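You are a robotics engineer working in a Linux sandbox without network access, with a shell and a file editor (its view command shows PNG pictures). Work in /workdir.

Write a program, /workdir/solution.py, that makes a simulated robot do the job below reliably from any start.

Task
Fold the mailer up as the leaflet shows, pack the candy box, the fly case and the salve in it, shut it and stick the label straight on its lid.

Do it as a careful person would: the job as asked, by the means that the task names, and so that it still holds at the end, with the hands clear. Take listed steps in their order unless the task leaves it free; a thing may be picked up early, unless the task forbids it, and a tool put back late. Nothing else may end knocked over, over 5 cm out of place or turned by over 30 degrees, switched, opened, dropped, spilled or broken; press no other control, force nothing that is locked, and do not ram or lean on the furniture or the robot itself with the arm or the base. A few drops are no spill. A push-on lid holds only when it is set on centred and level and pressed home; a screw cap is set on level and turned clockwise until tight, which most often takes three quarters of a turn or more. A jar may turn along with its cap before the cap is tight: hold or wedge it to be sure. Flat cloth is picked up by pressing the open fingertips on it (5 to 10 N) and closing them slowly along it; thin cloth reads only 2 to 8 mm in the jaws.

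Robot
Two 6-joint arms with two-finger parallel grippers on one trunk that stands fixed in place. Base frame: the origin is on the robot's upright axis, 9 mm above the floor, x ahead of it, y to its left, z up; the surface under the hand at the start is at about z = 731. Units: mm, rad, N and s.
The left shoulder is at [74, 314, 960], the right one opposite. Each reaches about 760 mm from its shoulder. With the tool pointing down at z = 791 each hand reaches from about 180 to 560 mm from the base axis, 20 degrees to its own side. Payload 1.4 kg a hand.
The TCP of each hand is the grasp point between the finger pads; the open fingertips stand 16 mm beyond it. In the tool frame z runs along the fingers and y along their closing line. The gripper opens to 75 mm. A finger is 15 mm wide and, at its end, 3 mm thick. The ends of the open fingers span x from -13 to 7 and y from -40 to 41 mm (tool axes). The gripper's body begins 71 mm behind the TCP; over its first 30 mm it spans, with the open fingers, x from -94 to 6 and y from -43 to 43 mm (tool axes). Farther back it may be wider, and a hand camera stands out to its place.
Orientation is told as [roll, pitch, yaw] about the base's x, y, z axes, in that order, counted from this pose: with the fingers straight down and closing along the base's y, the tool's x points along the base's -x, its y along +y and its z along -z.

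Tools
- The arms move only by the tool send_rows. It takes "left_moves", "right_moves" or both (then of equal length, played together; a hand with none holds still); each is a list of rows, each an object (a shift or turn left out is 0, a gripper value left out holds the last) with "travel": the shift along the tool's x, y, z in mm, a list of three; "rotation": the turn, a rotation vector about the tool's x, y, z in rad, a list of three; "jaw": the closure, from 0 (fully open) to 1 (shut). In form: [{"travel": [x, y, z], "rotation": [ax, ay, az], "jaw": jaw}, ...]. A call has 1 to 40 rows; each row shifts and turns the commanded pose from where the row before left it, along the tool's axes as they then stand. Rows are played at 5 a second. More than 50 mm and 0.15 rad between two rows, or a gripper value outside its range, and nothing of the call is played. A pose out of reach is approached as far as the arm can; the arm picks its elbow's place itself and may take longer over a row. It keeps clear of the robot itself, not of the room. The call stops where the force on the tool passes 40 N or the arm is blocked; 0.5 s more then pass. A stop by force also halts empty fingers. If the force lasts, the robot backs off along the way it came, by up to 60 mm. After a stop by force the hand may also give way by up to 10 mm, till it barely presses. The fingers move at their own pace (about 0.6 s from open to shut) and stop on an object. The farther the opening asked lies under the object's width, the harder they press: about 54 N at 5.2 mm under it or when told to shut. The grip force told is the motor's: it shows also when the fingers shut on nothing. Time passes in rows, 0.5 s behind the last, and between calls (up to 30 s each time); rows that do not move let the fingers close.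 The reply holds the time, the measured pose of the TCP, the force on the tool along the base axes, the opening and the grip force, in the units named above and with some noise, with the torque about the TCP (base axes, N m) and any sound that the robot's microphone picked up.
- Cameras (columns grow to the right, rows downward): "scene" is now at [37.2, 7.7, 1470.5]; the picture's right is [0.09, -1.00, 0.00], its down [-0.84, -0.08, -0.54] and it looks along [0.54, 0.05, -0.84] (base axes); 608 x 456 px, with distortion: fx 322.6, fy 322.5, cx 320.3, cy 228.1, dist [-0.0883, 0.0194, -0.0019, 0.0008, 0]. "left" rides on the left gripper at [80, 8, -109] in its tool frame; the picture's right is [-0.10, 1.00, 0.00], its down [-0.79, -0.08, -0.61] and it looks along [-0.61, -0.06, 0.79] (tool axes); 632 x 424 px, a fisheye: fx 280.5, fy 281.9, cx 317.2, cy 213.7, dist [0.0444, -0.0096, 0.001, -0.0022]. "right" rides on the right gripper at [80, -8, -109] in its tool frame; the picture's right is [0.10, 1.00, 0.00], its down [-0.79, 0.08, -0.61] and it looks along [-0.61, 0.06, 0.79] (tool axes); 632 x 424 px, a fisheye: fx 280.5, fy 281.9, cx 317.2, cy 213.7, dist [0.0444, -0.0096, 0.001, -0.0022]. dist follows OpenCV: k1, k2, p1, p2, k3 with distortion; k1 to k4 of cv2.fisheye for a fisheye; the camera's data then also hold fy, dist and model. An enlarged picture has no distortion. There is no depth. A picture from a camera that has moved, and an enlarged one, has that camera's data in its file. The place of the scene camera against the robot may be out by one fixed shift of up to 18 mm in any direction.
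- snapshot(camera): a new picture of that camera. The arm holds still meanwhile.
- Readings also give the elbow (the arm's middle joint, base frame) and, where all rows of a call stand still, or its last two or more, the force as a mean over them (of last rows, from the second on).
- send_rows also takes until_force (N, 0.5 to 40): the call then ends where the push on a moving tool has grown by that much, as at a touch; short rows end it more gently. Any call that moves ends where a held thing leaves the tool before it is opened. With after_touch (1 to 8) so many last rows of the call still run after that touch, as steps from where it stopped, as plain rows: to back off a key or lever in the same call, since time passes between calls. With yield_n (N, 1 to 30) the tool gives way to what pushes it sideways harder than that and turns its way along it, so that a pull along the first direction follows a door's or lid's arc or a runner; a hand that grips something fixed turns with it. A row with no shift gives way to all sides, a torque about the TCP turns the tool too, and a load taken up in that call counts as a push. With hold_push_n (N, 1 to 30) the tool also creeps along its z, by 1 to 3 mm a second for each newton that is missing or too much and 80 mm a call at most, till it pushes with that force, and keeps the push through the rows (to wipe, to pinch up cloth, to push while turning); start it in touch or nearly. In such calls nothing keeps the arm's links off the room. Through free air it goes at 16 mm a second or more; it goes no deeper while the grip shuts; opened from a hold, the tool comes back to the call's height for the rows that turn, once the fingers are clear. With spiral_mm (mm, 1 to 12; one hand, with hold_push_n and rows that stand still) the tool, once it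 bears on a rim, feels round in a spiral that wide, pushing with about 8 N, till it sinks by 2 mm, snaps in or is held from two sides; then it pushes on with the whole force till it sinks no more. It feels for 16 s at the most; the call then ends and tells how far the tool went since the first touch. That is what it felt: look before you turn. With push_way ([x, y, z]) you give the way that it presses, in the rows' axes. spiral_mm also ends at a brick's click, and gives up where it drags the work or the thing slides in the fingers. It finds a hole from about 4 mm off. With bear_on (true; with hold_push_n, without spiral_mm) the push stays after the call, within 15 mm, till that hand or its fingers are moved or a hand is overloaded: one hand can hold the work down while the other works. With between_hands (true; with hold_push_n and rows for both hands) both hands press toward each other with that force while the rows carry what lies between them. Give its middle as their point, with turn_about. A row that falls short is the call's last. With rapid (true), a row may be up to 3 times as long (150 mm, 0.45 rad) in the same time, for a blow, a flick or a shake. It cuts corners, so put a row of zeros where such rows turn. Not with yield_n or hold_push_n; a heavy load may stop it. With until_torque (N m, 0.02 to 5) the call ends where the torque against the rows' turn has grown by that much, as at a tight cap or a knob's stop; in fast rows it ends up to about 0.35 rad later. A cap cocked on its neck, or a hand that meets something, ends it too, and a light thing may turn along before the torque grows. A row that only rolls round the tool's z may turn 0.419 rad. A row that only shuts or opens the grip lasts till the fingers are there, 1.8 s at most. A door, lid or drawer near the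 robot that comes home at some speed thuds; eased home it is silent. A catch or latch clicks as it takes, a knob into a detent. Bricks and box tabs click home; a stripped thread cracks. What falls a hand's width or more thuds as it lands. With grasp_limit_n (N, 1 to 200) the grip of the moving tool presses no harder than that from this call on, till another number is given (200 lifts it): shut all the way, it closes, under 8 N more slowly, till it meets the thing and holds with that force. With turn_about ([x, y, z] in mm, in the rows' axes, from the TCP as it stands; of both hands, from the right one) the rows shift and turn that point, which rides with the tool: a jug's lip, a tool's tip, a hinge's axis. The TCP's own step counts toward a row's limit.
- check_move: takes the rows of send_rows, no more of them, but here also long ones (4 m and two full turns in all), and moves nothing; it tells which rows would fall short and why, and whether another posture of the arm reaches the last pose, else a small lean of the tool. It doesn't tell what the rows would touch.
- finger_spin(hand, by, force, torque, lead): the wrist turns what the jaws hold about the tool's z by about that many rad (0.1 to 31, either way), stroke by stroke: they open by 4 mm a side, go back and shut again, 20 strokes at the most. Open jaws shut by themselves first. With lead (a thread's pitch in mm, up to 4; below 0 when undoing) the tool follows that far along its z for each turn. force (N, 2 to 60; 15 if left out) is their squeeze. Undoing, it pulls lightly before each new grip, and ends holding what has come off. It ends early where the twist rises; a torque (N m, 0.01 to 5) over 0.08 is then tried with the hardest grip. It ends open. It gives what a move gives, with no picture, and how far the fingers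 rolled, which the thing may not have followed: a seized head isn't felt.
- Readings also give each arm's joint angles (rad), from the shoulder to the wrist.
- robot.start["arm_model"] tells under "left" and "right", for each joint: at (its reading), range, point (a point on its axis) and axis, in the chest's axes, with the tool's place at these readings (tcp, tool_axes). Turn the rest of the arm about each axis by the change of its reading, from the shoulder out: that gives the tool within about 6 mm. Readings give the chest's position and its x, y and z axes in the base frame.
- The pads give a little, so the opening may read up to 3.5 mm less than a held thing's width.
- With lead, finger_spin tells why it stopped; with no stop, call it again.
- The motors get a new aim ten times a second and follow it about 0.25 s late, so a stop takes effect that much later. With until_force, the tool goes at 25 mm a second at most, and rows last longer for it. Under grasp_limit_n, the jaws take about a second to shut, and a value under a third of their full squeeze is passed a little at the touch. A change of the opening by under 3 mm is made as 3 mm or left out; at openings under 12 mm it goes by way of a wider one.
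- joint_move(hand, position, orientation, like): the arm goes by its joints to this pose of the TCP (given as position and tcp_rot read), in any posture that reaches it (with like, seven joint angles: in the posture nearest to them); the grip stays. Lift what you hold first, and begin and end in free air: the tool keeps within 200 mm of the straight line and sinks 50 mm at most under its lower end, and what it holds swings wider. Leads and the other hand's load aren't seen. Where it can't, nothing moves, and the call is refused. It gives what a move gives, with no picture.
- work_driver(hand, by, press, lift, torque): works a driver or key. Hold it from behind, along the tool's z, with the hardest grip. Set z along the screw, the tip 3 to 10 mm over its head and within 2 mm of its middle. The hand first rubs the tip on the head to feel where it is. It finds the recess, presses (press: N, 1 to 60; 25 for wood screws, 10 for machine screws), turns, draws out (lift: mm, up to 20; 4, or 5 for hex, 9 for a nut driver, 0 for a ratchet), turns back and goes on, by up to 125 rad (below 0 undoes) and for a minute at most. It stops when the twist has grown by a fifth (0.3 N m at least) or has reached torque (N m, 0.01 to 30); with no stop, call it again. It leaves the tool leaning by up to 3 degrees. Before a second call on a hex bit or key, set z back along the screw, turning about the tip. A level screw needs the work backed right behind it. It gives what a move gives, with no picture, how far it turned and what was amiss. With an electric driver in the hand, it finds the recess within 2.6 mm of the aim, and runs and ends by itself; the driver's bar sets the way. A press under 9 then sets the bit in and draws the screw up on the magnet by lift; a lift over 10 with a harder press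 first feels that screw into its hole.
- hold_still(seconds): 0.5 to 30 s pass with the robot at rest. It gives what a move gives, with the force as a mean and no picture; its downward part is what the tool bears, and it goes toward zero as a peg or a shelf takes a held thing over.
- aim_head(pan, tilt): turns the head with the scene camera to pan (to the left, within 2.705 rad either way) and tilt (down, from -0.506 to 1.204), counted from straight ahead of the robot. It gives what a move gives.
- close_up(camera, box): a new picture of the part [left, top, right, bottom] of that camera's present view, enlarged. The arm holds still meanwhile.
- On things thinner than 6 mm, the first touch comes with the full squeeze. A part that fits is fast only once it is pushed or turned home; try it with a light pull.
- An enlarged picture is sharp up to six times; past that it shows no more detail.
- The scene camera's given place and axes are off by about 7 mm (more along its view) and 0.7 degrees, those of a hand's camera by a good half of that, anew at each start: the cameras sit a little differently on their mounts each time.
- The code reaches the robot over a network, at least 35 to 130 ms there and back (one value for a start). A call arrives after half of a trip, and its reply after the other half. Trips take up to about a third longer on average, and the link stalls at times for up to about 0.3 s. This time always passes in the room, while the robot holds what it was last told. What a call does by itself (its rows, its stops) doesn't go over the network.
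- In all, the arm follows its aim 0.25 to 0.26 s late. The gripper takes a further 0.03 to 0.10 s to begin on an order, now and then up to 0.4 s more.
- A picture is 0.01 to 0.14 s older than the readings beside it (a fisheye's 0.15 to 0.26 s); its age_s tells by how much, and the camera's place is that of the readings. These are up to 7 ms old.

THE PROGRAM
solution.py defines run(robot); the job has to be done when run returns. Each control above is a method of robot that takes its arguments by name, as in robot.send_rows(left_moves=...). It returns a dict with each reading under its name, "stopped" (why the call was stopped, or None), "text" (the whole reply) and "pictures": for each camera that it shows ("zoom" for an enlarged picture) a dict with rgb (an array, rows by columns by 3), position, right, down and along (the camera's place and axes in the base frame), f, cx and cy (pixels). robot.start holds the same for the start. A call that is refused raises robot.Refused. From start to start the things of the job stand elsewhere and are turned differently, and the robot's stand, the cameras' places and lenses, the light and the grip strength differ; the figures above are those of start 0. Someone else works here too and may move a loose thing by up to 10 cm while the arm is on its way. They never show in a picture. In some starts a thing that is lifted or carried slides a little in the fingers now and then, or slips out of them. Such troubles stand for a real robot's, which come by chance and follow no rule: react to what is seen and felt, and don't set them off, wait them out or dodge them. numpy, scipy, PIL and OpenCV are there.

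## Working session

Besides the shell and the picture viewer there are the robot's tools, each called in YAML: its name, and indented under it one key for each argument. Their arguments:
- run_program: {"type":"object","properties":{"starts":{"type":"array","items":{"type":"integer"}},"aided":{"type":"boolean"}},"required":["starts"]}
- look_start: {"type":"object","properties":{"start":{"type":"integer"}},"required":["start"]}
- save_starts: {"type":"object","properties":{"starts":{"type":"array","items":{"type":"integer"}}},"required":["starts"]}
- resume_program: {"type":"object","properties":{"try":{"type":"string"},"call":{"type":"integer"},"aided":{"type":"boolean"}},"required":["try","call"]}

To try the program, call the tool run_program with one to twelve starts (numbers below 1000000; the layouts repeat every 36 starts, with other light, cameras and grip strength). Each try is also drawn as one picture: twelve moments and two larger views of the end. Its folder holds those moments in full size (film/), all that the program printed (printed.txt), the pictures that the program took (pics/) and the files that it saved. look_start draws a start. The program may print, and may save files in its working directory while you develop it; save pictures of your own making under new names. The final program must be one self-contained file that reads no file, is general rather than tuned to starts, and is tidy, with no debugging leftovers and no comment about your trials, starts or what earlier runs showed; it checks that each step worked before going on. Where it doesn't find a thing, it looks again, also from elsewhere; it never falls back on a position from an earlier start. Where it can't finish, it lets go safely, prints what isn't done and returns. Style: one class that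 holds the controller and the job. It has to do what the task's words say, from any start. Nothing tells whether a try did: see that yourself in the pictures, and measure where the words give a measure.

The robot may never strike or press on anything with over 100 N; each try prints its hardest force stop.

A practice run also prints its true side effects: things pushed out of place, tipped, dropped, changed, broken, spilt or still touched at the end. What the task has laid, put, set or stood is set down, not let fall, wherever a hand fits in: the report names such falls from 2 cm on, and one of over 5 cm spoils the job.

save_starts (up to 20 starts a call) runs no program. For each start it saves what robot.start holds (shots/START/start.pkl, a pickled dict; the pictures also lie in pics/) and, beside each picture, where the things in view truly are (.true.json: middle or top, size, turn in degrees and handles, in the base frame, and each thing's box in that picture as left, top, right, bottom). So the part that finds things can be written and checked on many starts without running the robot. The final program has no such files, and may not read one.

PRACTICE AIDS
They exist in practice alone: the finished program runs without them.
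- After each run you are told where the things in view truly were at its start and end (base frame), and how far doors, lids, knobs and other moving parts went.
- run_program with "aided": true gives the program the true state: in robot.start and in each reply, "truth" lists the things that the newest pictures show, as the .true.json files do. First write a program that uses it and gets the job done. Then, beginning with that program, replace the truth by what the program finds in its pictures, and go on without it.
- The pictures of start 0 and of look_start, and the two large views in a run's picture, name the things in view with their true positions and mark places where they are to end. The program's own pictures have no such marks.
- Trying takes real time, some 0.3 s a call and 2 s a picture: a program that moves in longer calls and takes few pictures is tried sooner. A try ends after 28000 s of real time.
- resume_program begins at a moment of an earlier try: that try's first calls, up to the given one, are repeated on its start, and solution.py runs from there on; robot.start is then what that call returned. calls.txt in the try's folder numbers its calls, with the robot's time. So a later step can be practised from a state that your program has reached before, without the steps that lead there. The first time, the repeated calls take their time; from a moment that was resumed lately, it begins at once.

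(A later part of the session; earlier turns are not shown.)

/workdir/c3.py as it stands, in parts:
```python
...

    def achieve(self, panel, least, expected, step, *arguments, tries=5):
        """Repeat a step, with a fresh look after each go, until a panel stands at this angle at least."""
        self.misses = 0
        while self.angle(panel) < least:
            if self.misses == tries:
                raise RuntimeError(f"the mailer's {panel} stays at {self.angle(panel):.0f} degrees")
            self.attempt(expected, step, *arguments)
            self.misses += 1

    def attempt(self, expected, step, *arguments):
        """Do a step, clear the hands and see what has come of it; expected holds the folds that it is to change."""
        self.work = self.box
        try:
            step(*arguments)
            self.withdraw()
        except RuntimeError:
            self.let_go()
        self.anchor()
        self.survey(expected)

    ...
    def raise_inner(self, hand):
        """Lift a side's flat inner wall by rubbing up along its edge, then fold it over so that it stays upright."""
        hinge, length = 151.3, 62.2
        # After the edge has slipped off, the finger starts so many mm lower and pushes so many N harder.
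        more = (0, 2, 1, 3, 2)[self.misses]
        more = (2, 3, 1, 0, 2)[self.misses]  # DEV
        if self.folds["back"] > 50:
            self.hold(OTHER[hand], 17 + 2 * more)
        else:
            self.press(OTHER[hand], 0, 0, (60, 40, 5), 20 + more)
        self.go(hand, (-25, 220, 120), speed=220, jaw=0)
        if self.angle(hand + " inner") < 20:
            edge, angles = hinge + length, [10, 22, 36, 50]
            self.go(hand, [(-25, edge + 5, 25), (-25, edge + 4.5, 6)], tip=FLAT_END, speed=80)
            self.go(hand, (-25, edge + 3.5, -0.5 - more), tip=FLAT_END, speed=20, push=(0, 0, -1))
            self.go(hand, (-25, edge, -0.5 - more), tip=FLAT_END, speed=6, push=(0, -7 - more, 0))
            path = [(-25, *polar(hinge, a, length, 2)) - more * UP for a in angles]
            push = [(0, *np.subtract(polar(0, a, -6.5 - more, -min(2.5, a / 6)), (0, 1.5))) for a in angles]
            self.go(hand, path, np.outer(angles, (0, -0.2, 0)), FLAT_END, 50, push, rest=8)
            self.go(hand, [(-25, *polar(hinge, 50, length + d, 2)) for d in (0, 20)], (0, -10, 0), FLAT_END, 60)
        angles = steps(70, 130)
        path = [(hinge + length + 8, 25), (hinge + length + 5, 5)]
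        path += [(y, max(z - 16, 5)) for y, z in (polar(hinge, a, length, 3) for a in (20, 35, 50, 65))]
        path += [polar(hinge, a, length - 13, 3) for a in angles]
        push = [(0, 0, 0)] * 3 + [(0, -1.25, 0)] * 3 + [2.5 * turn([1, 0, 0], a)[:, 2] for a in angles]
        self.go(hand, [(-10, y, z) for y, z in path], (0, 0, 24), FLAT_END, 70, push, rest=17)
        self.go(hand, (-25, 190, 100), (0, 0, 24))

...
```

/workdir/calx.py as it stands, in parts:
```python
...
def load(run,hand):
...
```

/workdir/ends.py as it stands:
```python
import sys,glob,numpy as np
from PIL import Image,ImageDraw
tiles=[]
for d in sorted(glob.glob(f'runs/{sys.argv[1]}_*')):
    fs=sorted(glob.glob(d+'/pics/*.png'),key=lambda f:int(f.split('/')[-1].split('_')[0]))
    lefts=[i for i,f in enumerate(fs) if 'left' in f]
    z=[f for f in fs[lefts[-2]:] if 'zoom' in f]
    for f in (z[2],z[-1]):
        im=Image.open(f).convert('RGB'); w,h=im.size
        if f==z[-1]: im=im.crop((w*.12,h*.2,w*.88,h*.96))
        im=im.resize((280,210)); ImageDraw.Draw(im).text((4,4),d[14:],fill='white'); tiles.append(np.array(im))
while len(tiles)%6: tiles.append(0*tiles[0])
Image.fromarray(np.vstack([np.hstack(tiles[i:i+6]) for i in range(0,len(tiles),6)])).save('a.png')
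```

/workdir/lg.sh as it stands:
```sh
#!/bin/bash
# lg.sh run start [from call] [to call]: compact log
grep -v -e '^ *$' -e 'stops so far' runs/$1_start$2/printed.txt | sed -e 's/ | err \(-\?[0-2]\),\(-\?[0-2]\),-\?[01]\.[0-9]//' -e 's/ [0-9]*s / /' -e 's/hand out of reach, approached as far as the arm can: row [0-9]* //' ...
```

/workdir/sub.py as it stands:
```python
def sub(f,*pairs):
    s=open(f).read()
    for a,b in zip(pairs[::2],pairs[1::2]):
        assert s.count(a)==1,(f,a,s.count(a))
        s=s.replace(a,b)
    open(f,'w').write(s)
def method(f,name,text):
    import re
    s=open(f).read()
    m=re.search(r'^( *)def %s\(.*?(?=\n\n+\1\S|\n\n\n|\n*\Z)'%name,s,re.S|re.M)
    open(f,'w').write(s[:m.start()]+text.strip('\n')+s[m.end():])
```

```bash
cd /workdir; for s in 1355 1391 1386 1368 1397 1398 1394 1401 1390 1385 1402 1380; do echo "== $s"; ./lg.sh 123 $s | grep -e " cal " -e raise_inner -e STOP -e "The mailer" -e Stopped -e EXC | sed -e 's/\[.go.*\] stopped//' | cut -c1-110 | tr '\n' ';'; echo; grep " raise_inner:1[78] " runs/123_start$s/trace.txt | cut -c1-110; done; ./lg.sh 123 1390 | tail -14; python3 ends.py 123
```

```text
== 1355
  # left cal 10 [-1.2 -0.3  0.6 -0.3] 0.46 0.3;  # right cal 10 [-0.2  0.2  0.6 -0.1] 0.80 0.0;[134 raise_inner_l] Lt=2~0 Li=72~76 at 448,-17,1;[403 raise_inner_r] Lbe~90 Li~90 Rt=3~0 Ri=71~76 at 445,-8,5;The mailer is folded, packed, shut and labelled.;
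129 raise_inner:18 L -27,193,47 e -2,-3,0 F -4,7,5 w0.0 | Lt=13 Li=41
398 raise_inner:18 R -24,193,46 e 1,-3,0 F -0,6,3 w0.0 | Rt=14 Ri=41
== 1391
  # left cal 10 [-1.2 -0.3  0.6 -0.1] 0.52 0.3;  # right cal 9 [-0.4 -0.2  1.1 -0.4] 0.76 0.1;[122 raise_inner_l] Lt=4~-0 Li=70~76 at 446,-19,3;[415 raise_inner_r] Lbe~90 Li~90 Rt=3~-0 Ri=71~76 at 430,-10,6;The mailer is folded, packed, shut and labelled.;
117 raise_inner:18 L -27,194,45 e -2,-2,-1 F -2,6,5 w0.0 | Lt=15 Li=38
410 raise_inner:18 R -25,194,45 e -0,-2,-1 F 0,5,3 w0.0 | Rt=14 Ri=39
== 1386
  # left cal 9 [-1.3 -0.5  0.5 -0.2] 0.45 0.5;  # right cal 10 [-1.  -0.6  1.4 -0.2] 0.61 0.0;[214 raise_inner_l] Lt=3~0 Li=74~77 at 417,-42,-6;[463 raise_inner_r] Rt=4~0 Ri=72~77 at 419,5,7;  STOP 575 ['seat_tab:1399', 'go:914', 'move:784', 'play:2016'] stopped in row 2 (right hand): the held thing ;The mailer is folded, packed, shut and labelled.;
209 raise_inner:18 L -27,194,47 e -2,-2,1 F -2,7,5 w0.0 | Lt=13 Li=42
458 raise_inner:18 R -26,200,41 e -1,4,-6 F 2,7,3 w0.0 | Rt=16 Ri=27
== 1368
  # left cal 10 [-1.  -0.5  0.7 -0.6] 0.70 0.1;  # right cal 9 [-0.6 -0.3  0.6 -0.2] 0.45 0.0;[105 raise_inner_l] Lt=2~-0 Li=72~77 at 444,30,1;[357 raise_inner_r] Ri~78 at 445,64,14;The mailer is folded, packed, shut and labelled.;
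100 raise_inner:18 L -28,196,46 e -3,0,-1 F -1,7,3 w0.0 | Lt=14 Li=38
352 raise_inner:18 R -28,198,46 e -3,2,-0 F -4,8,4 w0.0 | Rt=13 Ri=38
== 1397
  # left cal 10 [-1.2 -0.6  0.4 -0.2] 0.43 0.4;  # right cal 10 [-0.4 -0.1  0.9 -0.4] 0.39 0.0;[134 raise_inner_l] Lt=3~-0 Li=72~77 at 433,30,0;[379 raise_inner_r] Rt=2~0 Ri=72~76 at 434,33,1;The mailer is folded, packed, shut and labelled.;
129 raise_inner:18 L -28,197,45 e -3,1,-1 F -1,7,3 w0.0 | Lt=14 Li=35
374 raise_inner:18 R -27,196,45 e -2,0,-1 F -3,7,4 w0.0 | Rt=13 Ri=38
== 1398
  # left cal 10 [-1.5 -0.1  0.9 -0.4] 0.38 0.5;  # right cal 10 [-0.8 -0.4  1.  -0.1] 0.49 0.1;[146 raise_inner_l] Li=72~76 at 429,-45,-2;[443 raise_inner_r] Ri~76 at 411,73,7;The mailer is folded, packed, shut and labelled.;
141 raise_inner:18 L -27,193,48 e -2,-3,2 F -3,8,5 w0.0 | Lt=11 Li=45
438 raise_inner:18 R -26,192,46 e -1,-4,-0 F -2,8,5 w0.0 | Rt=15 Ri=37
== 1394
  # left cal 10 [-2.  -0.7  0.7 -0.3] 0.54 0.2;  # right cal 10 [-1.1 -0.6  0.9 -0. ] 0.54 0.0;[105 raise_inner_l] Lt=3~-0 Li=70~74 at 385,116,-5;[376 raise_inner_r] Ri~7 at 433,191,13;[389 raise_inner_r] Ri~78 at 433,191,13;The mailer is folded, packed, shut and labelled.;
100 raise_inner:18 L -25,197,44 e -0,1,-2 F 0,7,2 w0.0 | Lt=14 Li=34
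371 raise_inner:18 R -22,203,38 e 3,8,-9 F 4,6,2 w0.0 | Rt=15 Ri=19
384 raise_inner:18 R -20,200,40 e 5,4,-6 F 3,6,4 w0.0 | Rt=13 Ri=31
== 1401
  # left cal 10 [-1.2 -0.5  0.7 -0.6] 0.53 0.3;  # right cal 10 [-0.3 -0.3  0.6 -0.3] 0.55 0.0;[129 raise_inner_l] Lt=3~-0 Li=70~75 at 427,17,8;[395 raise_inner_r] Ri~76 at 405,70,2;  STOP 738 ['shut_lid:1763', 'steer_tuck:1756', 'move:784', 'play:2016'] stopped in row 5 (left hand): the hel;The mailer is folded, packed, shut and labelled.;
124 raise_inner:18 L -28,195,46 e -3,-1,-0 F -4,7,4 w0.0 | Lt=14 Li=38
390 raise_inner:18 R -27,194,46 e -2,-1,-1 F -2,7,5 w0.0 | Rt=14 Ri=38
== 1390
  # left cal 10 [-0.5 -0.4  0.3 -0.4] 0.46 0.5;  # right cal 10 [-0.8 -0.6  1.6 -0.3] 0.48 0.2;[203 raise_inner_l] Lt=3~0 Li=68~73 at 420,-7,8;[485 raise_inner_r] Ri=71~77 at 420,31,8;The mailer is folded, packed, shut and labelled.;
198 raise_inner:18 L -25,192,48 e -0,-4,2 F -3,6,4 w0.0 | Lt=14 Li=41
480 raise_inner:18 R -26,203,39 e -1,7,-8 F -2,8,4 w0.0 | Rt=15 Ri=25
== 1385
  # left cal 9 [-1.2 -0.4  0.8 -0.3] 0.36 0.5;  # right cal 10 [-0.8 -0.8  0.4  0.1] 0.59 0.1;[151 raise_inner_l] Li=72~75 at 425,-25,-0;[448 raise_inner_r] Rt=2~-0 Ri=72~76 at 419,7,7;The mailer is folded, packed, shut and labelled.;
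146 raise_inner:18 L -28,200,44 e -3,5,-2 F -2,8,5 w0.0 | Lt=13 Li=36
443 raise_inner:18 R -28,197,46 e -3,1,-1 F 0,7,3 w0.0 | Rt=13 Ri=37
== 1402
  # left cal 10 [-1.  -0.4  0.9 -0.9] 0.50 0.4;  # right cal 10 [-0.5 -0.2  1.2 -0.4] 0.43 0.0;[122 raise_inner_l] Lt=3~-0 Li=72~77 at 444,88,10;[396 raise_inner_r] Rt=4~-0 Ri=70~76 at 418,-5,8;The mailer is folded, packed, shut and labelled.;
117 raise_inner:18 L -29,199,44 e -4,4,-3 F -2,7,3 w0.0 | Lt=14 Li=32
391 raise_inner:18 R -26,200,43 e -1,4,-3 F 0,8,2 w0.0 | Rt=15 Ri=31
== 1380
  # left cal 9 [-2.8 -0.6  1.5 -0.6] 0.58 0.4;  # right cal 9 [-0.4 -0.8  0.6 -0.6] 0.69 0.0;[177 raise_inner_l] Lt=3~-0 Li=72~76 at 424,-62,-5;[432 raise_inner_r] Ri=72~75 at 419,-1,8;The mailer is folded, packed, shut and labelled.;
172 raise_inner:18 L -27,197,47 e -2,1,0 F -2,8,5 w0.0 | Lt=13 Li=39
427 raise_inner:18 R -24,198,42 e 1,2,-5 F 1,6,3 w0.0 | Rt=14 Ri=29
[743 pack_f] at 421,33,4
[768 fold_wing_l] Lw=95~97 at 422,32,4
[794 fold_wing_r] Rfe=89~90 Rw~99 at 418,33,4
[801 shift] Lt=83~90 Li=96~90 at 427,81,7
[815 fold_tuck] lid=12~16 tuck=60~57 at 426,81,7
[840 shut_lid] lid~94 tuck=88~82 at 423,85,2
  # above -0.17086704
  # label by -1 60 0
  # hand sees label (array([-2.9, -2.9,  3.1]), -0.7)
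  # held None
[882 stick_label_-_6] lid=92~94 at 423,84,3
  # label [  3.9 -20.2  60. ] -3.2
[910 smooth_label] at 422,84,3
The mailer is folded, packed, shut and labelled.
```

```bash
cd /workdir && python3 - <<'E'
from sub import sub
sub('c3.py',"""        # After the edge has slipped off, the finger starts so many mm lower and pushes so many N harder.
        more = (0, 2, 1, 3, 2)[self.misses]
        more = (2, 3, 1, 0, 2)[self.misses]  # DEV
""","""        # The edge may slip off, so no two goes are alike: the finger aims so many mm lower and pushes so many N harder.
        more = (2, 3, 1, 2.5, 0)[self.misses]
""",", *arguments, tries=5):",", *arguments):","if self.misses == tries:","if self.misses == 5:")
E
sed -n '/def label_grip/,/# The whole job/p' c4.py; sed -n '/^def find_patch/,/^def find_table/p' things.py; grep -n "^PATCHES" -A8 things.py; grep -h -e "# held" -e "# label \[" -e "label by" runs/123_start*/printed.txt runs/115_start*/printed.txt | tr '\n' ' ' | sed 's/# label by/\n/g'; ls runs/123_start1390/v_8[5-9]*.png
```

```text
    def label_grip(side, swing, label, forth=0.0, up=0.0, ahead=55):
        """The right hand's pinch on the near end of a label: its camera to one side, its fingers swung to the left."""
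        spot = frame((-22 - swing / 11, -swing / 6, 0), turn(UP, swing))
        return label @ spot @ frame([forth, 0, up], lean(90 * side, 0, ahead)) @ frame([2, 0, -TIP])

    def plan_label(self):
        """The side and swing of a pinch that the wrist can make at both ends, and the mailer's turn that it needs."""
        def ease(side, swing, angle):
            grip = partial(self.label_grip, side, swing)
            lid = self.box @ frame(axes=turn(UP, angle - 3)) @ frame(LABEL_PLACE)
            peel = [grip(self.feeder, *place) for place in ((-33, 7), (0, 6), (20, 85))]
            room = min(12, *(self.room("right", pose) for pose in [*peel, grip(lid, 6, 35)]))
            path = [grip(self.feeder, -30, 70), *peel, grip(lid, 0, 85, 70)]
            in_reach = room > -15 and self.reaches("right", [frame([-5, 0, -8]) @ pose for pose in path])
            if room > 0 and not in_reach and not angle: self.note('not in reach', side, swing, round(room))
            return room + 15 * in_reach + side / 2 - swing / 8 - angle / 3
        return max(product((1, -1), range(0, 76, 15), (0, 10, 20, 30)), key=lambda choice: ease(*choice))

    def turn_box(self, angle):
        """Turn the shut mailer with a fingertip on each side."""
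        self.work = self.box @ frame(60 * UP)
        tracks = {h: np.array([turn(UP, t * angle * SIDE[h]) @ (0, 80, 0) for t in (0, 0.1, 0.5, 1)]) for h in HANDS}
        self.rub(tracks, dict.fromkeys(HANDS, SLIDE_TILTS[0]))
        self.box = self.box @ frame(axes=turn(UP, angle))

    def stick_label(self, side, swing):
        """Peel the label off its feeder, after a last look from close by, and lay it on the lid."""
        grip = partial(self.label_grip, side, swing)
        self.move({"right": grip(self.feeder, -30, 70)}, 200, {"right": 30}, rest=1)
        seen = find_patch(self.hand_view("right"), "label", frame(self.feeder[:3, 3]), (160, 160), by_size=True)
        self.note('hand sees label', None if seen is None else (put(inv(self.feeder), seen[:3, 3]), round(heading(inv(self.feeder) @ seen), 1)))
        label = self.feeder if seen is None else seen
        if np.linalg.norm((label - self.feeder)[:3, 3]) > 30:
            raise RuntimeError("the feeder has been moved")
        self.move({"right": grip(label, -33, 3 + swing / 25)}, 120)
        self.settle("right")
        self.move({"right": grip(label, 0, 1.5 + swing / 25)}, 50)
        self.settle("right")
        self.move({"right": grip(label, 0, 5)}, 50)
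        with suppress(RuntimeError):
            self.move({}, jaw={"right": 0}, rest=3)
        self.move({"right": [grip(label, *peel) for peel in ((0, 6), (4, 20), (17, 43), (22, 85))]}, 30, {"right": 0})
        self.anchor()
        self.lay_label(side, swing)

    def lay_label(self, side, swing):
        """Lay the pinched label on the lid from its far end on, and let go once the other hand has pinned it."""
        def sloping(slope, ahead, more=0.0):
            length = put(inv(grip(np.eye(4), 0, 0, 90)), (37.5, 30, 0))[2] - TIP + 4
            c, s = np.cos(np.radians(slope)), np.sin(np.radians(slope))
            return grip(target, length * (1 - c) - 4, length * s + more, ahead)
        grip = partial(self.label_grip, side, swing)
        self.work = self.box @ frame(LABEL_PLACE)
        self.move({"right": grip(self.work, 0, 85, 70)}, 120, {"right": 0}, rest=2)
        held = self.tool("right") @ inv(grip(np.eye(4), 0, 0, 90 + LABEL_DROOP))
        pic = self.look(held[:3, 3], 70)
        slid = find_patch({**pic, "T": pic["T"] @ held}, "label", np.eye(4), (85, 85))
        self.note("held", None if slid is None else (slid[:2, 3], round(heading(slid), 1)))
        self.keep("held", held=held)  # DEV
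        # A label that is pinched at a slant turns a little, both as the jaws tilt it and as it is laid down.
        slid = frame(axes=turn(UP, 5.5 * np.sin(np.radians(2 * swing)))) if slid is None else slid
        target = self.work @ frame(axes=turn(UP, -swing / 30)) @ inv(slid)
        self.move({"right": sloping(35, 55, 45)}, 120)
        self.go("left", (10, 80, 50), (90, 55, 5), speed=200, jaw=0)
        self.move({"right": sloping(35, 55, 8)}, 50)
        self.settle("right")
        self.move({"right": [sloping(*way) for way in ((35, 55), (25, 60), (14, 65), (5, 67))]}, 30)
        self.dab(15, 0)
        lower = frame([0, -10 * side, 0])
        self.move({"right": grip(target, -4, 5, 67) @ lower}, 30, {"right": 20}, rest=2)
        self.move({"right": [grip(target, -24, 4, 66) @ lower, grip(target, -42, 7, 62) @ lower]}, 20)
        self.move({"right": grip(target, -40, 60)}, 120)
        self.go("left", [(15, 0, 8), (5, 60, 60)], DAB_TILT, CORNER)

    def dab(self, x, y):
        self.go("left", [(x, y + 5, 22), (x, y, 8)], DAB_TILT, CORNER, jaw=0)
        self.go("left", (x, y, -2), DAB_TILT, CORNER, 30, -6 * UP, rest=3)

    def smooth_label(self, label):
        self.work = frame(label[:3, 3], self.box[:3, :3])
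        self.go("left", (0, 60, 70), DAB_TILT, CORNER, 220)
        for x, y in ((0, 0), (-27, 0), (-28, 20), (0, 21), (28, 20), (28, -20), (0, -21), (-28, -20)):
            self.dab(x, y)
            self.go("left", (x, y, 12), DAB_TILT, CORNER, 60)

    def label_on_lid(self):
        top = put(self.box, 60 * UP)
        return self.patch_near(self.look(top, 90), "label", top, 130, -13.5)

    def label(self):
        for count in range(6):
            self.feeder = self.find("label")
            side, swing, angle = self.plan_label()
            self.note('label by', str(side), swing, angle)
            if angle and count < 3:
                self.attempt(SHUT, self.turn_box, angle)
                continue
            self.attempt(SHUT, self.stick_label, side, swing)
            label, spot = self.label_on_lid(), self.feeder[:3, 3]
            # A label that is neither on the lid nor on the feeder still clings to a finger.
            if label is None and self.patch_near(self.look(spot, 160), "label", spot, 160) is None:
                self.attempt(SHUT, self.lay_label, side, swing)
                label = self.label_on_lid()
            if label is not None:
                break
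        else:
            raise RuntimeError("the label does not get onto the lid")
        skew = heading(inv(self.box) @ label)
        self.note("label", put(inv(self.box), label[:3, 3]), round(skew, 1))
        self.attempt(SHUT, self.smooth_label, label)
        self.achieve("lid", 84, SHUT, self.shut_lid)
        if abs(skew) > 8:
            raise RuntimeError("the label sticks askew")

    # The whole job
def find_patch(pic, name, plane, halves, slack=14, by_size=False):
    """The frame on the plane (x along the length) of the patch that has this thing's size at the most borders.

    With by_size, the patch's size tells its distance, and the frame may lie off the plane."""
    cell = max(max(halves) / 330, 0.5)
    size, _, tint, borders = PATCHES[name]
    view, places = top_view(pic, plane, halves, cell)
    view, hits = tint(*np.moveaxis(view, -1, 0)), []
    for border in np.linspace(*borders, 16):
        mask = cv2.morphologyEx((view > border).astype(np.uint8), cv2.MORPH_CLOSE, disc(3 / cell))
        for contour in cv2.findContours(mask, cv2.RETR_LIST, cv2.CHAIN_APPROX_SIMPLE)[0]:
            if cv2.contourArea(contour) * cell**2 < np.prod(size):
                cv2.drawContours(mask, [contour], 0, 1, -1)
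        mask = cv2.morphologyEx(mask, cv2.MORPH_OPEN, disc(20 / cell))
        for contour in cv2.findContours(mask, cv2.RETR_LIST, cv2.CHAIN_APPROX_SIMPLE)[0]:
            centre, sides, angle = cv2.minAreaRect(places[contour[:, 0, 1], contour[:, 0, 0], :2].astype(np.float32))
            full = cv2.contourArea(contour) * cell**2 > 0.72 * np.prod(sides)
            if full and np.linalg.norm(np.sort(sides)[::-1] + cell - size) < slack:
                scale = (sum(sides) + 2 * (cell - BLOOM)) / sum(size)
                hits.append([*centre, (angle + 90 * (sides[0] > sides[1])) % 180 - 90, scale])
    groups = [[other for other in hits if np.linalg.norm(np.subtract(other, hit)[:2]) < 10] for hit in hits[::-1]]
    group = max(groups, key=len, default=[])
    if len(group) < 2:
        return None
    x, y, angle, scale = group[len(group) // 2]
    eye = inv(pic["T"])[:3, 3]
    return frame(eye + ([x, y, plane[2, 3]] - eye) / (scale if by_size else 1), turn(UP, angle))


def find_table(pic, point):
5:PATCHES = {
6-    "candy box": ((82, 52), 8, lambda r, g, b: r - np.maximum(g, b), (0.2, 1.1)),
7-    "fly case": ((96, 40), 8, lambda r, g, b: np.minimum(r, g) - b - np.maximum(r - g - 0.5, 0), (0.3, 1.4)),
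8-    "salve": ((46, 44), 15, lambda r, g, b: b - np.maximum(r, g), (-0.2, 0.4)),
9-    "label": ((75, 60), 73.5, lambda r, g, b: np.minimum(r, b), (4.3, 5.5)),
10-}
11-# By how many mm a bright patch looks larger than it is, from close by.
12-BLOOM = 1.6
13-
  
 -1 0 20   
 -1 0 10   
 -1 0 10   
 -1 0 10   # held (array([ 2.7, -5.8]), -0.8)   # label [ -5.6 -21.5  60. ] 0.2   
 -1 15 0   # held (array([ 6.2, -1.3]), 2.2)   # label [ -6.  -21.7  60. ] 1.0   
 -1 75 0   # held (array([-5.3,  0.5]), 1.3)   # label [  2.9 -21.7  60. ] -1.6   
 1 0 0   # held (array([ 5.6, -1.1]), -1.1)   # label [ -0.7 -19.4  60. ] 0.1   
 -1 75 0   # held (array([ 16. , -10.6]), -18.4)   # label [ -0.3 -20.5  60. ] -0.5   
 -1 60 0   # held None   # label [  3.9 -20.2  60. ] -3.2   
 -1 0 20   
 -1 0 10   
 -1 0 10   
 -1 0 0   # held (array([-0.5, -4.3]), -1.1)   # label [ -0.3 -21.8  60. ] 0.3   
 1 15 0   # held (array([2.9, 0.5]), 2.3)   # label [ -2.9 -22.8  60. ] 0.9   
 1 0 0   # held (array([3.5, 1.5]), 0.0)   # label [  1.8 -22.2  60. ] 0.1   
 1 0 0   # held (array([ 2.8, -0.8]), 0.0)   # label [ -2.1 -22.5  60. ] -1.1   
 1 0 0   # held (array([ 6. , -1.8]), 0.0)   # label [  1.3 -19.7  60. ] -0.1   
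 1 0 0   # held (array([3.2, 0.8]), 0.0)   # label [ -2.4 -20.   60. ] -0.2   
 -1 15 0   # held (array([7.4, 0.3]), 2.1)   # label [ -2.4 -22.8  60. ] 0.2   
 -1 30 0   # held (array([5.3, 3.5]), 3.4)   # label [ -2.1 -21.8  60. ] -0.4   
 -1 75 0   # held None   
 -1 75 0   # held (array([4.2, 6.2]), 0.0)   # label [ -1.8 -23.3  60. ] -2.3   
 1 0 0   # held (array([ 5. , -0.8]), 0.0)   # label [ -1.6 -20.5  60. ] 0.0   
 -1 75 0   # held (array([ 0.2, -1. ]), 0.0)   # label [ -4. -21.  60.] -0.7   
 -1 0 20   
 -1 0 10   
 -1 0 0   # held (array([  5.5, -15.2]), 0.0)   # label [-10.9 -22.3  60. ] -1.1   
 -1 15 0   # held (array([ 0.4, -0.5]), 3.0)   # label [  0.4 -21.5  60. ] 0.3   
 1 0 0   # held (array([2.2, 2.3]), 0.0)   # label [  0.1 -22.7  60. ] 0.1   
 1 0 0   # held (array([3.2, 1.8]), 0.0)   # label [ -1.3 -21.9  60. ] -0.3   
 1 0 0   # held (array([ 2.6, -3.3]), -0.7)   # label [ -7.3 -17.6  60. ] 0.4   
 1 0 0   # held (array([ 3. , -0.8]), 0.0)   # label [ -1.  -22.4  60. ] -0.1   
 1 0 0   # held (array([ 3. , -0.2]), 0.0)   # label [  1.5 -21.6  60. ] 0.3 runs/123_start1390/v_859_hand_r.png
runs/123_start1390/v_866_held.png
runs/123_start1390/v_882_stick_label_-_6.png
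```

View /workdir/a.png

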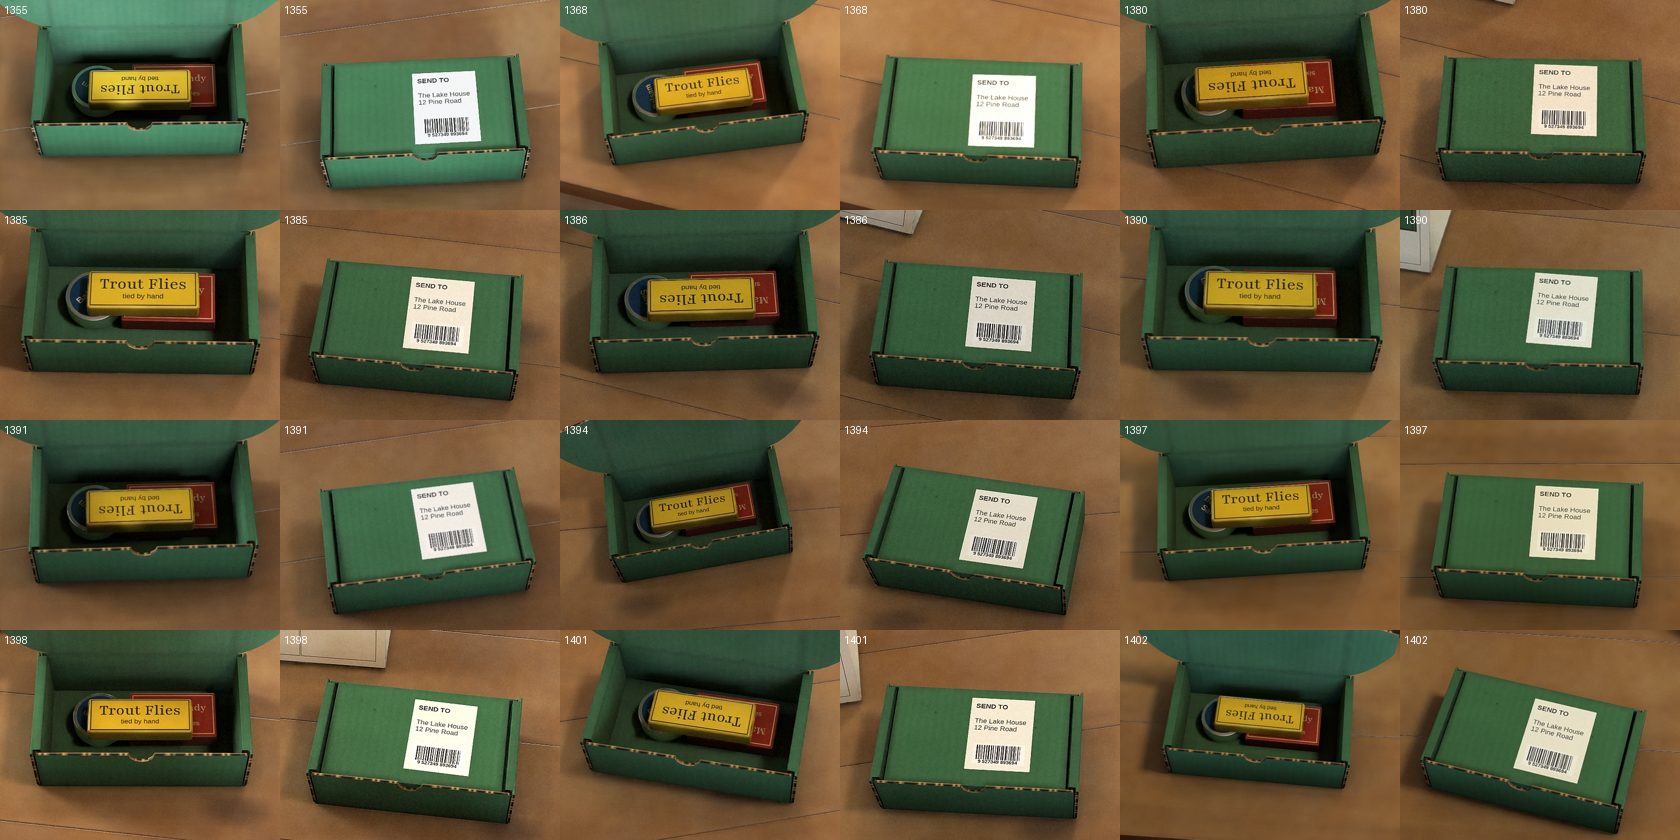

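```bash
cd /workdir && ls && grep -n "def lay_label" -A70 c4.py
```

```text
a.png
all.py
an1.py
an2.py
an3.py
an4.py
an5.py
b.png
base.py
c1.py
c2.py
c3.py
c4.py
cal_all.pkl
calr.pkl
calx.pkl
calx.py
card.py
ctl.py
data29.pkl
dev.py
dry.py
e.py
e0.py
e1.py
ends.py
ev.py
geo.py
hc.py
job.py
lab.py
last.sh
lay.pkl
lg.sh
lint.py
m0.png
m1.png
m2.png
mk.py
mkdata.py
mont.py
o1.txt
o2.txt
off.py
old
oor.py
pics
rect.py
runs
sh.py
shots
solution.py
start0
steps.sh
sub.py
summ.py
t.py
t2.py
things.py
top.py
tr.py
track.py
tt.py
vis.py
zm.py
387:    def lay_label(self, side, swing):
388-        """Lay the pinched label on the lid from its far end on, and let go once the other hand has pinned it."""
389-        def sloping(slope, ahead, more=0.0):
390-            length = put(inv(grip(np.eye(4), 0, 0, 90)), (37.5, 30, 0))[2] - TIP + 4
391-            c, s = np.cos(np.radians(slope)), np.sin(np.radians(slope))
392-            return grip(target, length * (1 - c) - 4, length * s + more, ahead)
393-        grip = partial(self.label_grip, side, swing)
394-        self.work = self.box @ frame(LABEL_PLACE)
395-        self.move({"right": grip(self.work, 0, 85, 70)}, 120, {"right": 0}, rest=2)
396-        held = self.tool("right") @ inv(grip(np.eye(4), 0, 0, 90 + LABEL_DROOP))
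397-        pic = self.look(held[:3, 3], 70)
398-        slid = find_patch({**pic, "T": pic["T"] @ held}, "label", np.eye(4), (85, 85))
399-        self.note("held", None if slid is None else (slid[:2, 3], round(heading(slid), 1)))
400-        self.keep("held", held=held)  # DEV
401-        # A label that is pinched at a slant turns a little, both as the jaws tilt it and as it is laid down.
402-        slid = frame(axes=turn(UP, 5.5 * np.sin(np.radians(2 * swing)))) if slid is None else slid
403-        target = self.work @ frame(axes=turn(UP, -swing / 30)) @ inv(slid)
404-        self.move({"right": sloping(35, 55, 45)}, 120)
405-        self.go("left", (10, 80, 50), (90, 55, 5), speed=200, jaw=0)
406-        self.move({"right": sloping(35, 55, 8)}, 50)
407-        self.settle("right")
408-        self.move({"right": [sloping(*way) for way in ((35, 55), (25, 60), (14, 65), (5, 67))]}, 30)
409-        self.dab(15, 0)
410-        lower = frame([0, -10 * side, 0])
411-        self.move({"right": grip(target, -4, 5, 67) @ lower}, 30, {"right": 20}, rest=2)
412-        self.move({"right": [grip(target, -24, 4, 66) @ lower, grip(target, -42, 7, 62) @ lower]}, 20)
413-        self.move({"right": grip(target, -40, 60)}, 120)
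414-        self.go("left", [(15, 0, 8), (5, 60, 60)], DAB_TILT, CORNER)
415-
416-    def dab(self, x, y):
417-        self.go("left", [(x, y + 5, 22), (x, y, 8)], DAB_TILT, CORNER, jaw=0)
418-        self.go("left", (x, y, -2), DAB_TILT, CORNER, 30, -6 * UP, rest=3)
419-
420-    def smooth_label(self, label):
421-        self.work = frame(label[:3, 3], self.box[:3, :3])
422-        self.go("left", (0, 60, 70), DAB_TILT, CORNER, 220)
423-        for x, y in ((0, 0), (-27, 0), (-28, 20), (0, 21), (28, 20), (28, -20), (0, -21), (-28, -20)):
424-            self.dab(x, y)
425-            self.go("left", (x, y, 12), DAB_TILT, CORNER, 60)
426-
427-    def label_on_lid(self):
428-        top = put(self.box, 60 * UP)
429-        return self.patch_near(self.look(top, 90), "label", top, 130, -13.5)
430-
431-    def label(self):
432-        for count in range(6):
433-            self.feeder = self.find("label")
434-            side, swing, angle = self.plan_label()
435-            self.note('label by', str(side), swing, angle)
436-            if angle and count < 3:
437-                self.attempt(SHUT, self.turn_box, angle)
438-                continue
439-            self.attempt(SHUT, self.stick_label, side, swing)
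440-            label, spot = self.label_on_lid(), self.feeder[:3, 3]
441-            # A label that is neither on the lid nor on the feeder still clings to a finger.
442-            if label is None and self.patch_near(self.look(spot, 160), "label", spot, 160) is None:
443-                self.attempt(SHUT, self.lay_label, side, swing)
444-                label = self.label_on_lid()
445-            if label is not None:
446-                break
447-        else:
448-            raise RuntimeError("the label does not get onto the lid")
449-        skew = heading(inv(self.box) @ label)
450-        self.note("label", put(inv(self.box), label[:3, 3]), round(skew, 1))
451-        self.attempt(SHUT, self.smooth_label, label)
452-        self.achieve("lid", 84, SHUT, self.shut_lid)
453-        if abs(skew) > 8:
454-            raise RuntimeError("the label sticks askew")
455-
456-    # The whole job
457-
```

```bash
cd /workdir && ls runs/123_start1390/ | grep -i held; grep -n "def find_patch" -A60 *.py | grep -v solution | head -100
```

```text
v_866_held.pkl
v_866_held.png
--
things.py:26:def find_patch(pic, name, plane, halves, slack=14, by_size=False):
things.py-27-    """The frame on the plane (x along the length) of the patch that has this thing's size at the most borders.
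things.py-28-
things.py-29-    With by_size, the patch's size tells its distance, and the frame may lie off the plane."""
things.py-30-    cell = max(max(halves) / 330, 0.5)
things.py-31-    size, _, tint, borders = PATCHES[name]
things.py-32-    view, places = top_view(pic, plane, halves, cell)
things.py-33-    view, hits = tint(*np.moveaxis(view, -1, 0)), []
things.py-34-    for border in np.linspace(*borders, 16):
things.py-35-        mask = cv2.morphologyEx((view > border).astype(np.uint8), cv2.MORPH_CLOSE, disc(3 / cell))
things.py-36-        for contour in cv2.findContours(mask, cv2.RETR_LIST, cv2.CHAIN_APPROX_SIMPLE)[0]:
things.py-37-            if cv2.contourArea(contour) * cell**2 < np.prod(size):
things.py-38-                cv2.drawContours(mask, [contour], 0, 1, -1)
things.py-39-        mask = cv2.morphologyEx(mask, cv2.MORPH_OPEN, disc(20 / cell))
things.py-40-        for contour in cv2.findContours(mask, cv2.RETR_LIST, cv2.CHAIN_APPROX_SIMPLE)[0]:
things.py-41-            centre, sides, angle = cv2.minAreaRect(places[contour[:, 0, 1], contour[:, 0, 0], :2].astype(np.float32))
things.py-42-            full = cv2.contourArea(contour) * cell**2 > 0.72 * np.prod(sides)
things.py-43-            if full and np.linalg.norm(np.sort(sides)[::-1] + cell - size) < slack:
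things.py-44-                scale = (sum(sides) + 2 * (cell - BLOOM)) / sum(size)
things.py-45-                hits.append([*centre, (angle + 90 * (sides[0] > sides[1])) % 180 - 90, scale])
things.py-46-    groups = [[other for other in hits if np.linalg.norm(np.subtract(other, hit)[:2]) < 10] for hit in hits[::-1]]
things.py-47-    group = max(groups, key=len, default=[])
things.py-48-    if len(group) < 2:
things.py-49-        return None
things.py-50-    x, y, angle, scale = group[len(group) // 2]
things.py-51-    eye = inv(pic["T"])[:3, 3]
things.py-52-    return frame(eye + ([x, y, plane[2, 3]] - eye) / (scale if by_size else 1), turn(UP, angle))
things.py-53-
things.py-54-
things.py-55-def find_table(pic, point):
things.py-56-    """A frame on the table's front edge (x into the table), which lies between the robot and a point on the table."""
things.py-57-    best = (-np.inf, None)
things.py-58-    for angle in range(-20, 21):
things.py-59-        plane = frame([290, point[1] + 60, point[2]], turn(UP, angle))
things.py-60-        view, places = top_view(pic, plane, (160, 400), 4)
things.py-61-        # An edge close to the robot counts for less, as it may be that of the robot's own deck.
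things.py-62-        weight = np.interp(places[:, 2:-2, 0], [195, 220], [0.45, 1])
things.py-63-        rise = (weight * np.clip(view[:, 4:, 0] - view[:, :-4, 0], -0.5, 0.5)).mean(0)
things.py-64-        if rise.max() > best[0]:
things.py-65-            best = (rise.max(), plane @ frame([4 * (rise.argmax() - 38), 0, 0]))
things.py-66-    return best[1]
things.py-67-
things.py-68-
things.py-69-def find_leaflet(pic, table):
things.py-70-    """A frame at the right front corner of the white leaflet, which stands at the table's back."""
things.py-71-    wood = np.median(top_view(pic, table @ frame([150, 0, 0]), (140, 450), 8)[0], (0, 1))
things.py-72-    corner = np.full((56, 26), -1, np.float32)
things.py-73-    corner[6:, 6:] = 0.2
things.py-74-    corner[6:9, 6:] = corner[6:, 6:9] = 1
things.py-75-    best = (-np.inf, None)
things.py-76-    for angle in range(-18, 19, 3):
things.py-77-        plane = table @ frame([360, 220, 0], turn(UP, angle))
things.py-78-        view, places = top_view(pic, plane, (200, 360), 4)
things.py-79-        r, _, b = np.moveaxis(view - wood, -1, 0)
things.py-80-        paper = np.clip((b - r) / 0.35, 0, 1) * np.clip((r + 0.3) / 0.25, 0, 1)
things.py-81-        _, score, _, (column, row) = cv2.minMaxLoc(cv2.matchTemplate(paper, corner, cv2.TM_CCORR))
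things.py-82-        if score > best[0]:
things.py-83-            best = (score, frame(places[row + 6, column + 6], plane[:3, :3]))
things.py-84-    return best[1]
```

View /workdir/runs/123_start1390/v_866_held.png

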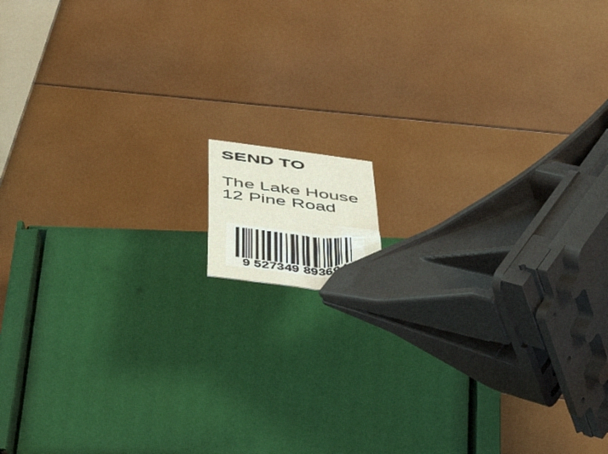

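```bash
cd /workdir && grep -n "def keep" -A16 c1.py base.py c2.py; grep -n "PATCHES" -A8 things.py | head -30; for d in runs/12*_start*; do echo $d $(grep -h -E "label by|held| label " $d/printed.txt | tr '\n' ' ' | cut -c1-220); done | tail -50
```

```text
5:PATCHES = {
6-    "candy box": ((82, 52), 8, lambda r, g, b: r - np.maximum(g, b), (0.2, 1.1)),
7-    "fly case": ((96, 40), 8, lambda r, g, b: np.minimum(r, g) - b - np.maximum(r - g - 0.5, 0), (0.3, 1.4)),
8-    "salve": ((46, 44), 15, lambda r, g, b: b - np.maximum(r, g), (-0.2, 0.4)),
9-    "label": ((75, 60), 73.5, lambda r, g, b: np.minimum(r, b), (4.3, 5.5)),
10-}
11-# By how many mm a bright patch looks larger than it is, from close by.
12-BLOOM = 1.6
13-
--
31:    size, _, tint, borders = PATCHES[name]
32-    view, places = top_view(pic, plane, halves, cell)
33-    view, hits = tint(*np.moveaxis(view, -1, 0)), []
34-    for border in np.linspace(*borders, 16):
35-        mask = cv2.morphologyEx((view > border).astype(np.uint8), cv2.MORPH_CLOSE, disc(3 / cell))
36-        for contour in cv2.findContours(mask, cv2.RETR_LIST, cv2.CHAIN_APPROX_SIMPLE)[0]:
37-            if cv2.contourArea(contour) * cell**2 < np.prod(size):
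38-                cv2.drawContours(mask, [contour], 0, 1, -1)
39-        mask = cv2.morphologyEx(mask, cv2.MORPH_OPEN, disc(20 / cell))
runs/120_start1355
runs/121_start1355
runs/122_start1355
runs/123_start1355 # label by -1 0 20 # label by -1 0 10 # label by -1 0 10 # label by -1 0 10 # hand sees label (array([1. , 0.7, 3.3]), 0.4) # held (array([ 2.7, -5.8]), -0.8) # label [ -5.6 -21.5 60. ] 0.2
runs/123_start1368 # label by -1 15 0 # hand sees label (array([-3.8, 2. , 3.1]), 0.1) # held (array([ 6.2, -1.3]), 2.2) # label [ -6. -21.7 60. ] 1.0
runs/123_start1380 # label by -1 75 0 # hand sees label (array([ 1.3, -0.1, -2.3]), -0.8) # held (array([-5.3, 0.5]), 1.3) # label [ 2.9 -21.7 60. ] -1.6
runs/123_start1385 # label by 1 0 0 # hand sees label (array([-0.9, -3.2, 4.8]), 0.7) # held (array([ 5.6, -1.1]), -1.1) # label [ -0.7 -19.4 60. ] 0.1
runs/123_start1386 STOP 575 ['seat_tab:1399', 'go:914', 'move:784', 'play:2016'] stopped in row 2 (right hand): the held thing left the tool; the commanded pose is now the measured one # label by -1 75 0 # hand sees label (array([ 3.
runs/123_start1390 # label by -1 60 0 # hand sees label (array([-2.9, -2.9, 3.1]), -0.7) # held None # label [ 3.9 -20.2 60. ] -3.2
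runs/123_start1391 # label by -1 0 20 # label by -1 0 10 # label by -1 0 10 # label by -1 0 0 # hand sees label (array([ 0.7, -0.9, 0.9]), 0.5) # held (array([-0.5, -4.3]), -1.1) # label [ -0.3 -21.8 60. ] 0.3
runs/123_start1394 # label by 1 15 0 # hand sees label (array([-0.7, -0.7, 2.2]), 0.0) # held (array([2.9, 0.5]), 2.3) # label [ -2.9 -22.8 60. ] 0.9
runs/123_start1397 # label by 1 0 0 # hand sees label (array([-0.8, -2.7, 5.7]), 0.3) # held (array([3.5, 1.5]), 0.0) # label [ 1.8 -22.2 60. ] 0.1
runs/123_start1398 # label by 1 0 0 # hand sees label (array([-1.4, -2. , 3.5]), 0.2) # held (array([ 2.8, -0.8]), 0.0) # label [ -2.1 -22.5 60. ] -1.1
runs/123_start1401 STOP 738 ['shut_lid:1763', 'steer_tuck:1756', 'move:784', 'play:2016'] stopped in row 5 (left hand): the held thing left the tool; the commanded pose is now the measured one # label by 1 0 0 # hand sees label (arra
runs/123_start1402 # label by 1 0 0 # hand sees label (array([-0.1, -2.2, 3.9]), 0.4) # held (array([3.2, 0.8]), 0.0) # label [ -2.4 -20. 60. ] -0.2
```

```bash
cd /workdir && python3 - <<'E'
import glob,re
rows=[]
for f in glob.glob('runs/*_start*/printed.txt'):
    n=int(f.split('/')[1].split('_')[0])
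    if n<95: continue
    t=open(f).read()
    by=re.findall(r'# label by (-?1) (-?\d+) (-?\d+)',t)
    h=re.findall(r'# held (.*)',t)
    l=re.findall(r'# label \[.*\] (-?[\d.]+)',t)
    if by and h and l: rows.append((int(by[-1][1]),by[-1][0],n,f.split('/')[1],h[-1],l[-1]))
for r in sorted(rows):
    if r[0]>=30 or 'None' in r[4]: print(r)
E
python3 - <<'E'
import pickle,sys,numpy as np
sys.path.insert(0,'/workdir')
import solution as S
d=pickle.load(open('/workdir/runs/123_start1390/v_866_held.pkl','rb'))
print(type(d), d.keys() if isinstance(d,dict) else len(d))
E
```

```text
(30, '-1', 95, '095_start128', '(array([8.5, 5.2]), 0.0)', '2.5')
(30, '-1', 99, '099_start164', '(array([5.2, 2.9]), 3.7)', '-0.4')
(30, '-1', 106, '106_start1214', '(array([0.3, 0.2]), 3.4)', '0.7')
(30, '-1', 108, '108_start1250', '(array([1.8, 0.3]), 4.3)', '0.9')
(30, '-1', 115, '115_start1297', '(array([5.3, 3.5]), 3.4)', '-0.4')
(45, '-1', 95, '095_start74', '(array([2.3, 0.9]), 1.2)', '0.3')
(45, '-1', 99, '099_start110', '(array([ 6.6, -0.1]), -0.7)', '0.7')
(45, '-1', 106, '106_start1208', '(array([4.8, 3. ]), 0.0)', '0.6')
(45, '-1', 108, '108_start1244', '(array([0.4, 5.4]), 3.8)', '1.0')
(60, '-1', 95, '095_start94', '(array([-0.1,  0.1]), 2.3)', '0.9')
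(60, '-1', 99, '099_start130', '(array([ 3.5, -1.3]), -1.0)', '1.8')
(60, '-1', 106, '106_start1190', '(array([ 1. , -0.8]), 0.0)', '2.8')
(60, '-1', 108, '108_start1246', '(array([ 0.8, -1.4]), 2.9)', '0.4')
(60, '-1', 108, '108_start1282', '(array([0.1, 2.4]), 2.2)', '1.0')
(60, '-1', 123, '123_start1390', 'None', '-3.2')
(75, '-1', 95, '095_start120', '(array([-3.9,  0.2]), 1.8)', '-2.1')
(75, '-1', 95, '095_start90', '(array([ 9.1, -2.9]), -11.0)', '-0.6')
(75, '-1', 99, '099_start126', '(array([ 4.2, -4.1]), -7.0)', '-0.4')
(75, '-1', 106, '106_start1200', '(array([-3.5,  0.8]), 1.2)', '-1.8')
(75, '-1', 106, '106_start1206', '(array([-4.5,  2. ]), 1.2)', '-1.7')
(75, '-1', 108, '108_start1236', '(array([-4.5,  2.6]), 4.1)', '-2.6')
(75, '-1', 108, '108_start922', '(array([-3.7, -5.9]), -1.5)', '1.1')
(75, '-1', 115, '115_start1308', '(array([4.2, 6.2]), 0.0)', '-2.3')
(75, '-1', 115, '115_start1314', '(array([ 0.2, -1. ]), 0.0)', '-0.7')
(75, '-1', 123, '123_start1380', '(array([-5.3,  0.5]), 1.3)', '-1.6')
(75, '-1', 123, '123_start1386', '(array([ 16. , -10.6]), -18.4)', '-0.5')
<class 'dict'> dict_keys(['pic', 'truth', 'held'])
```

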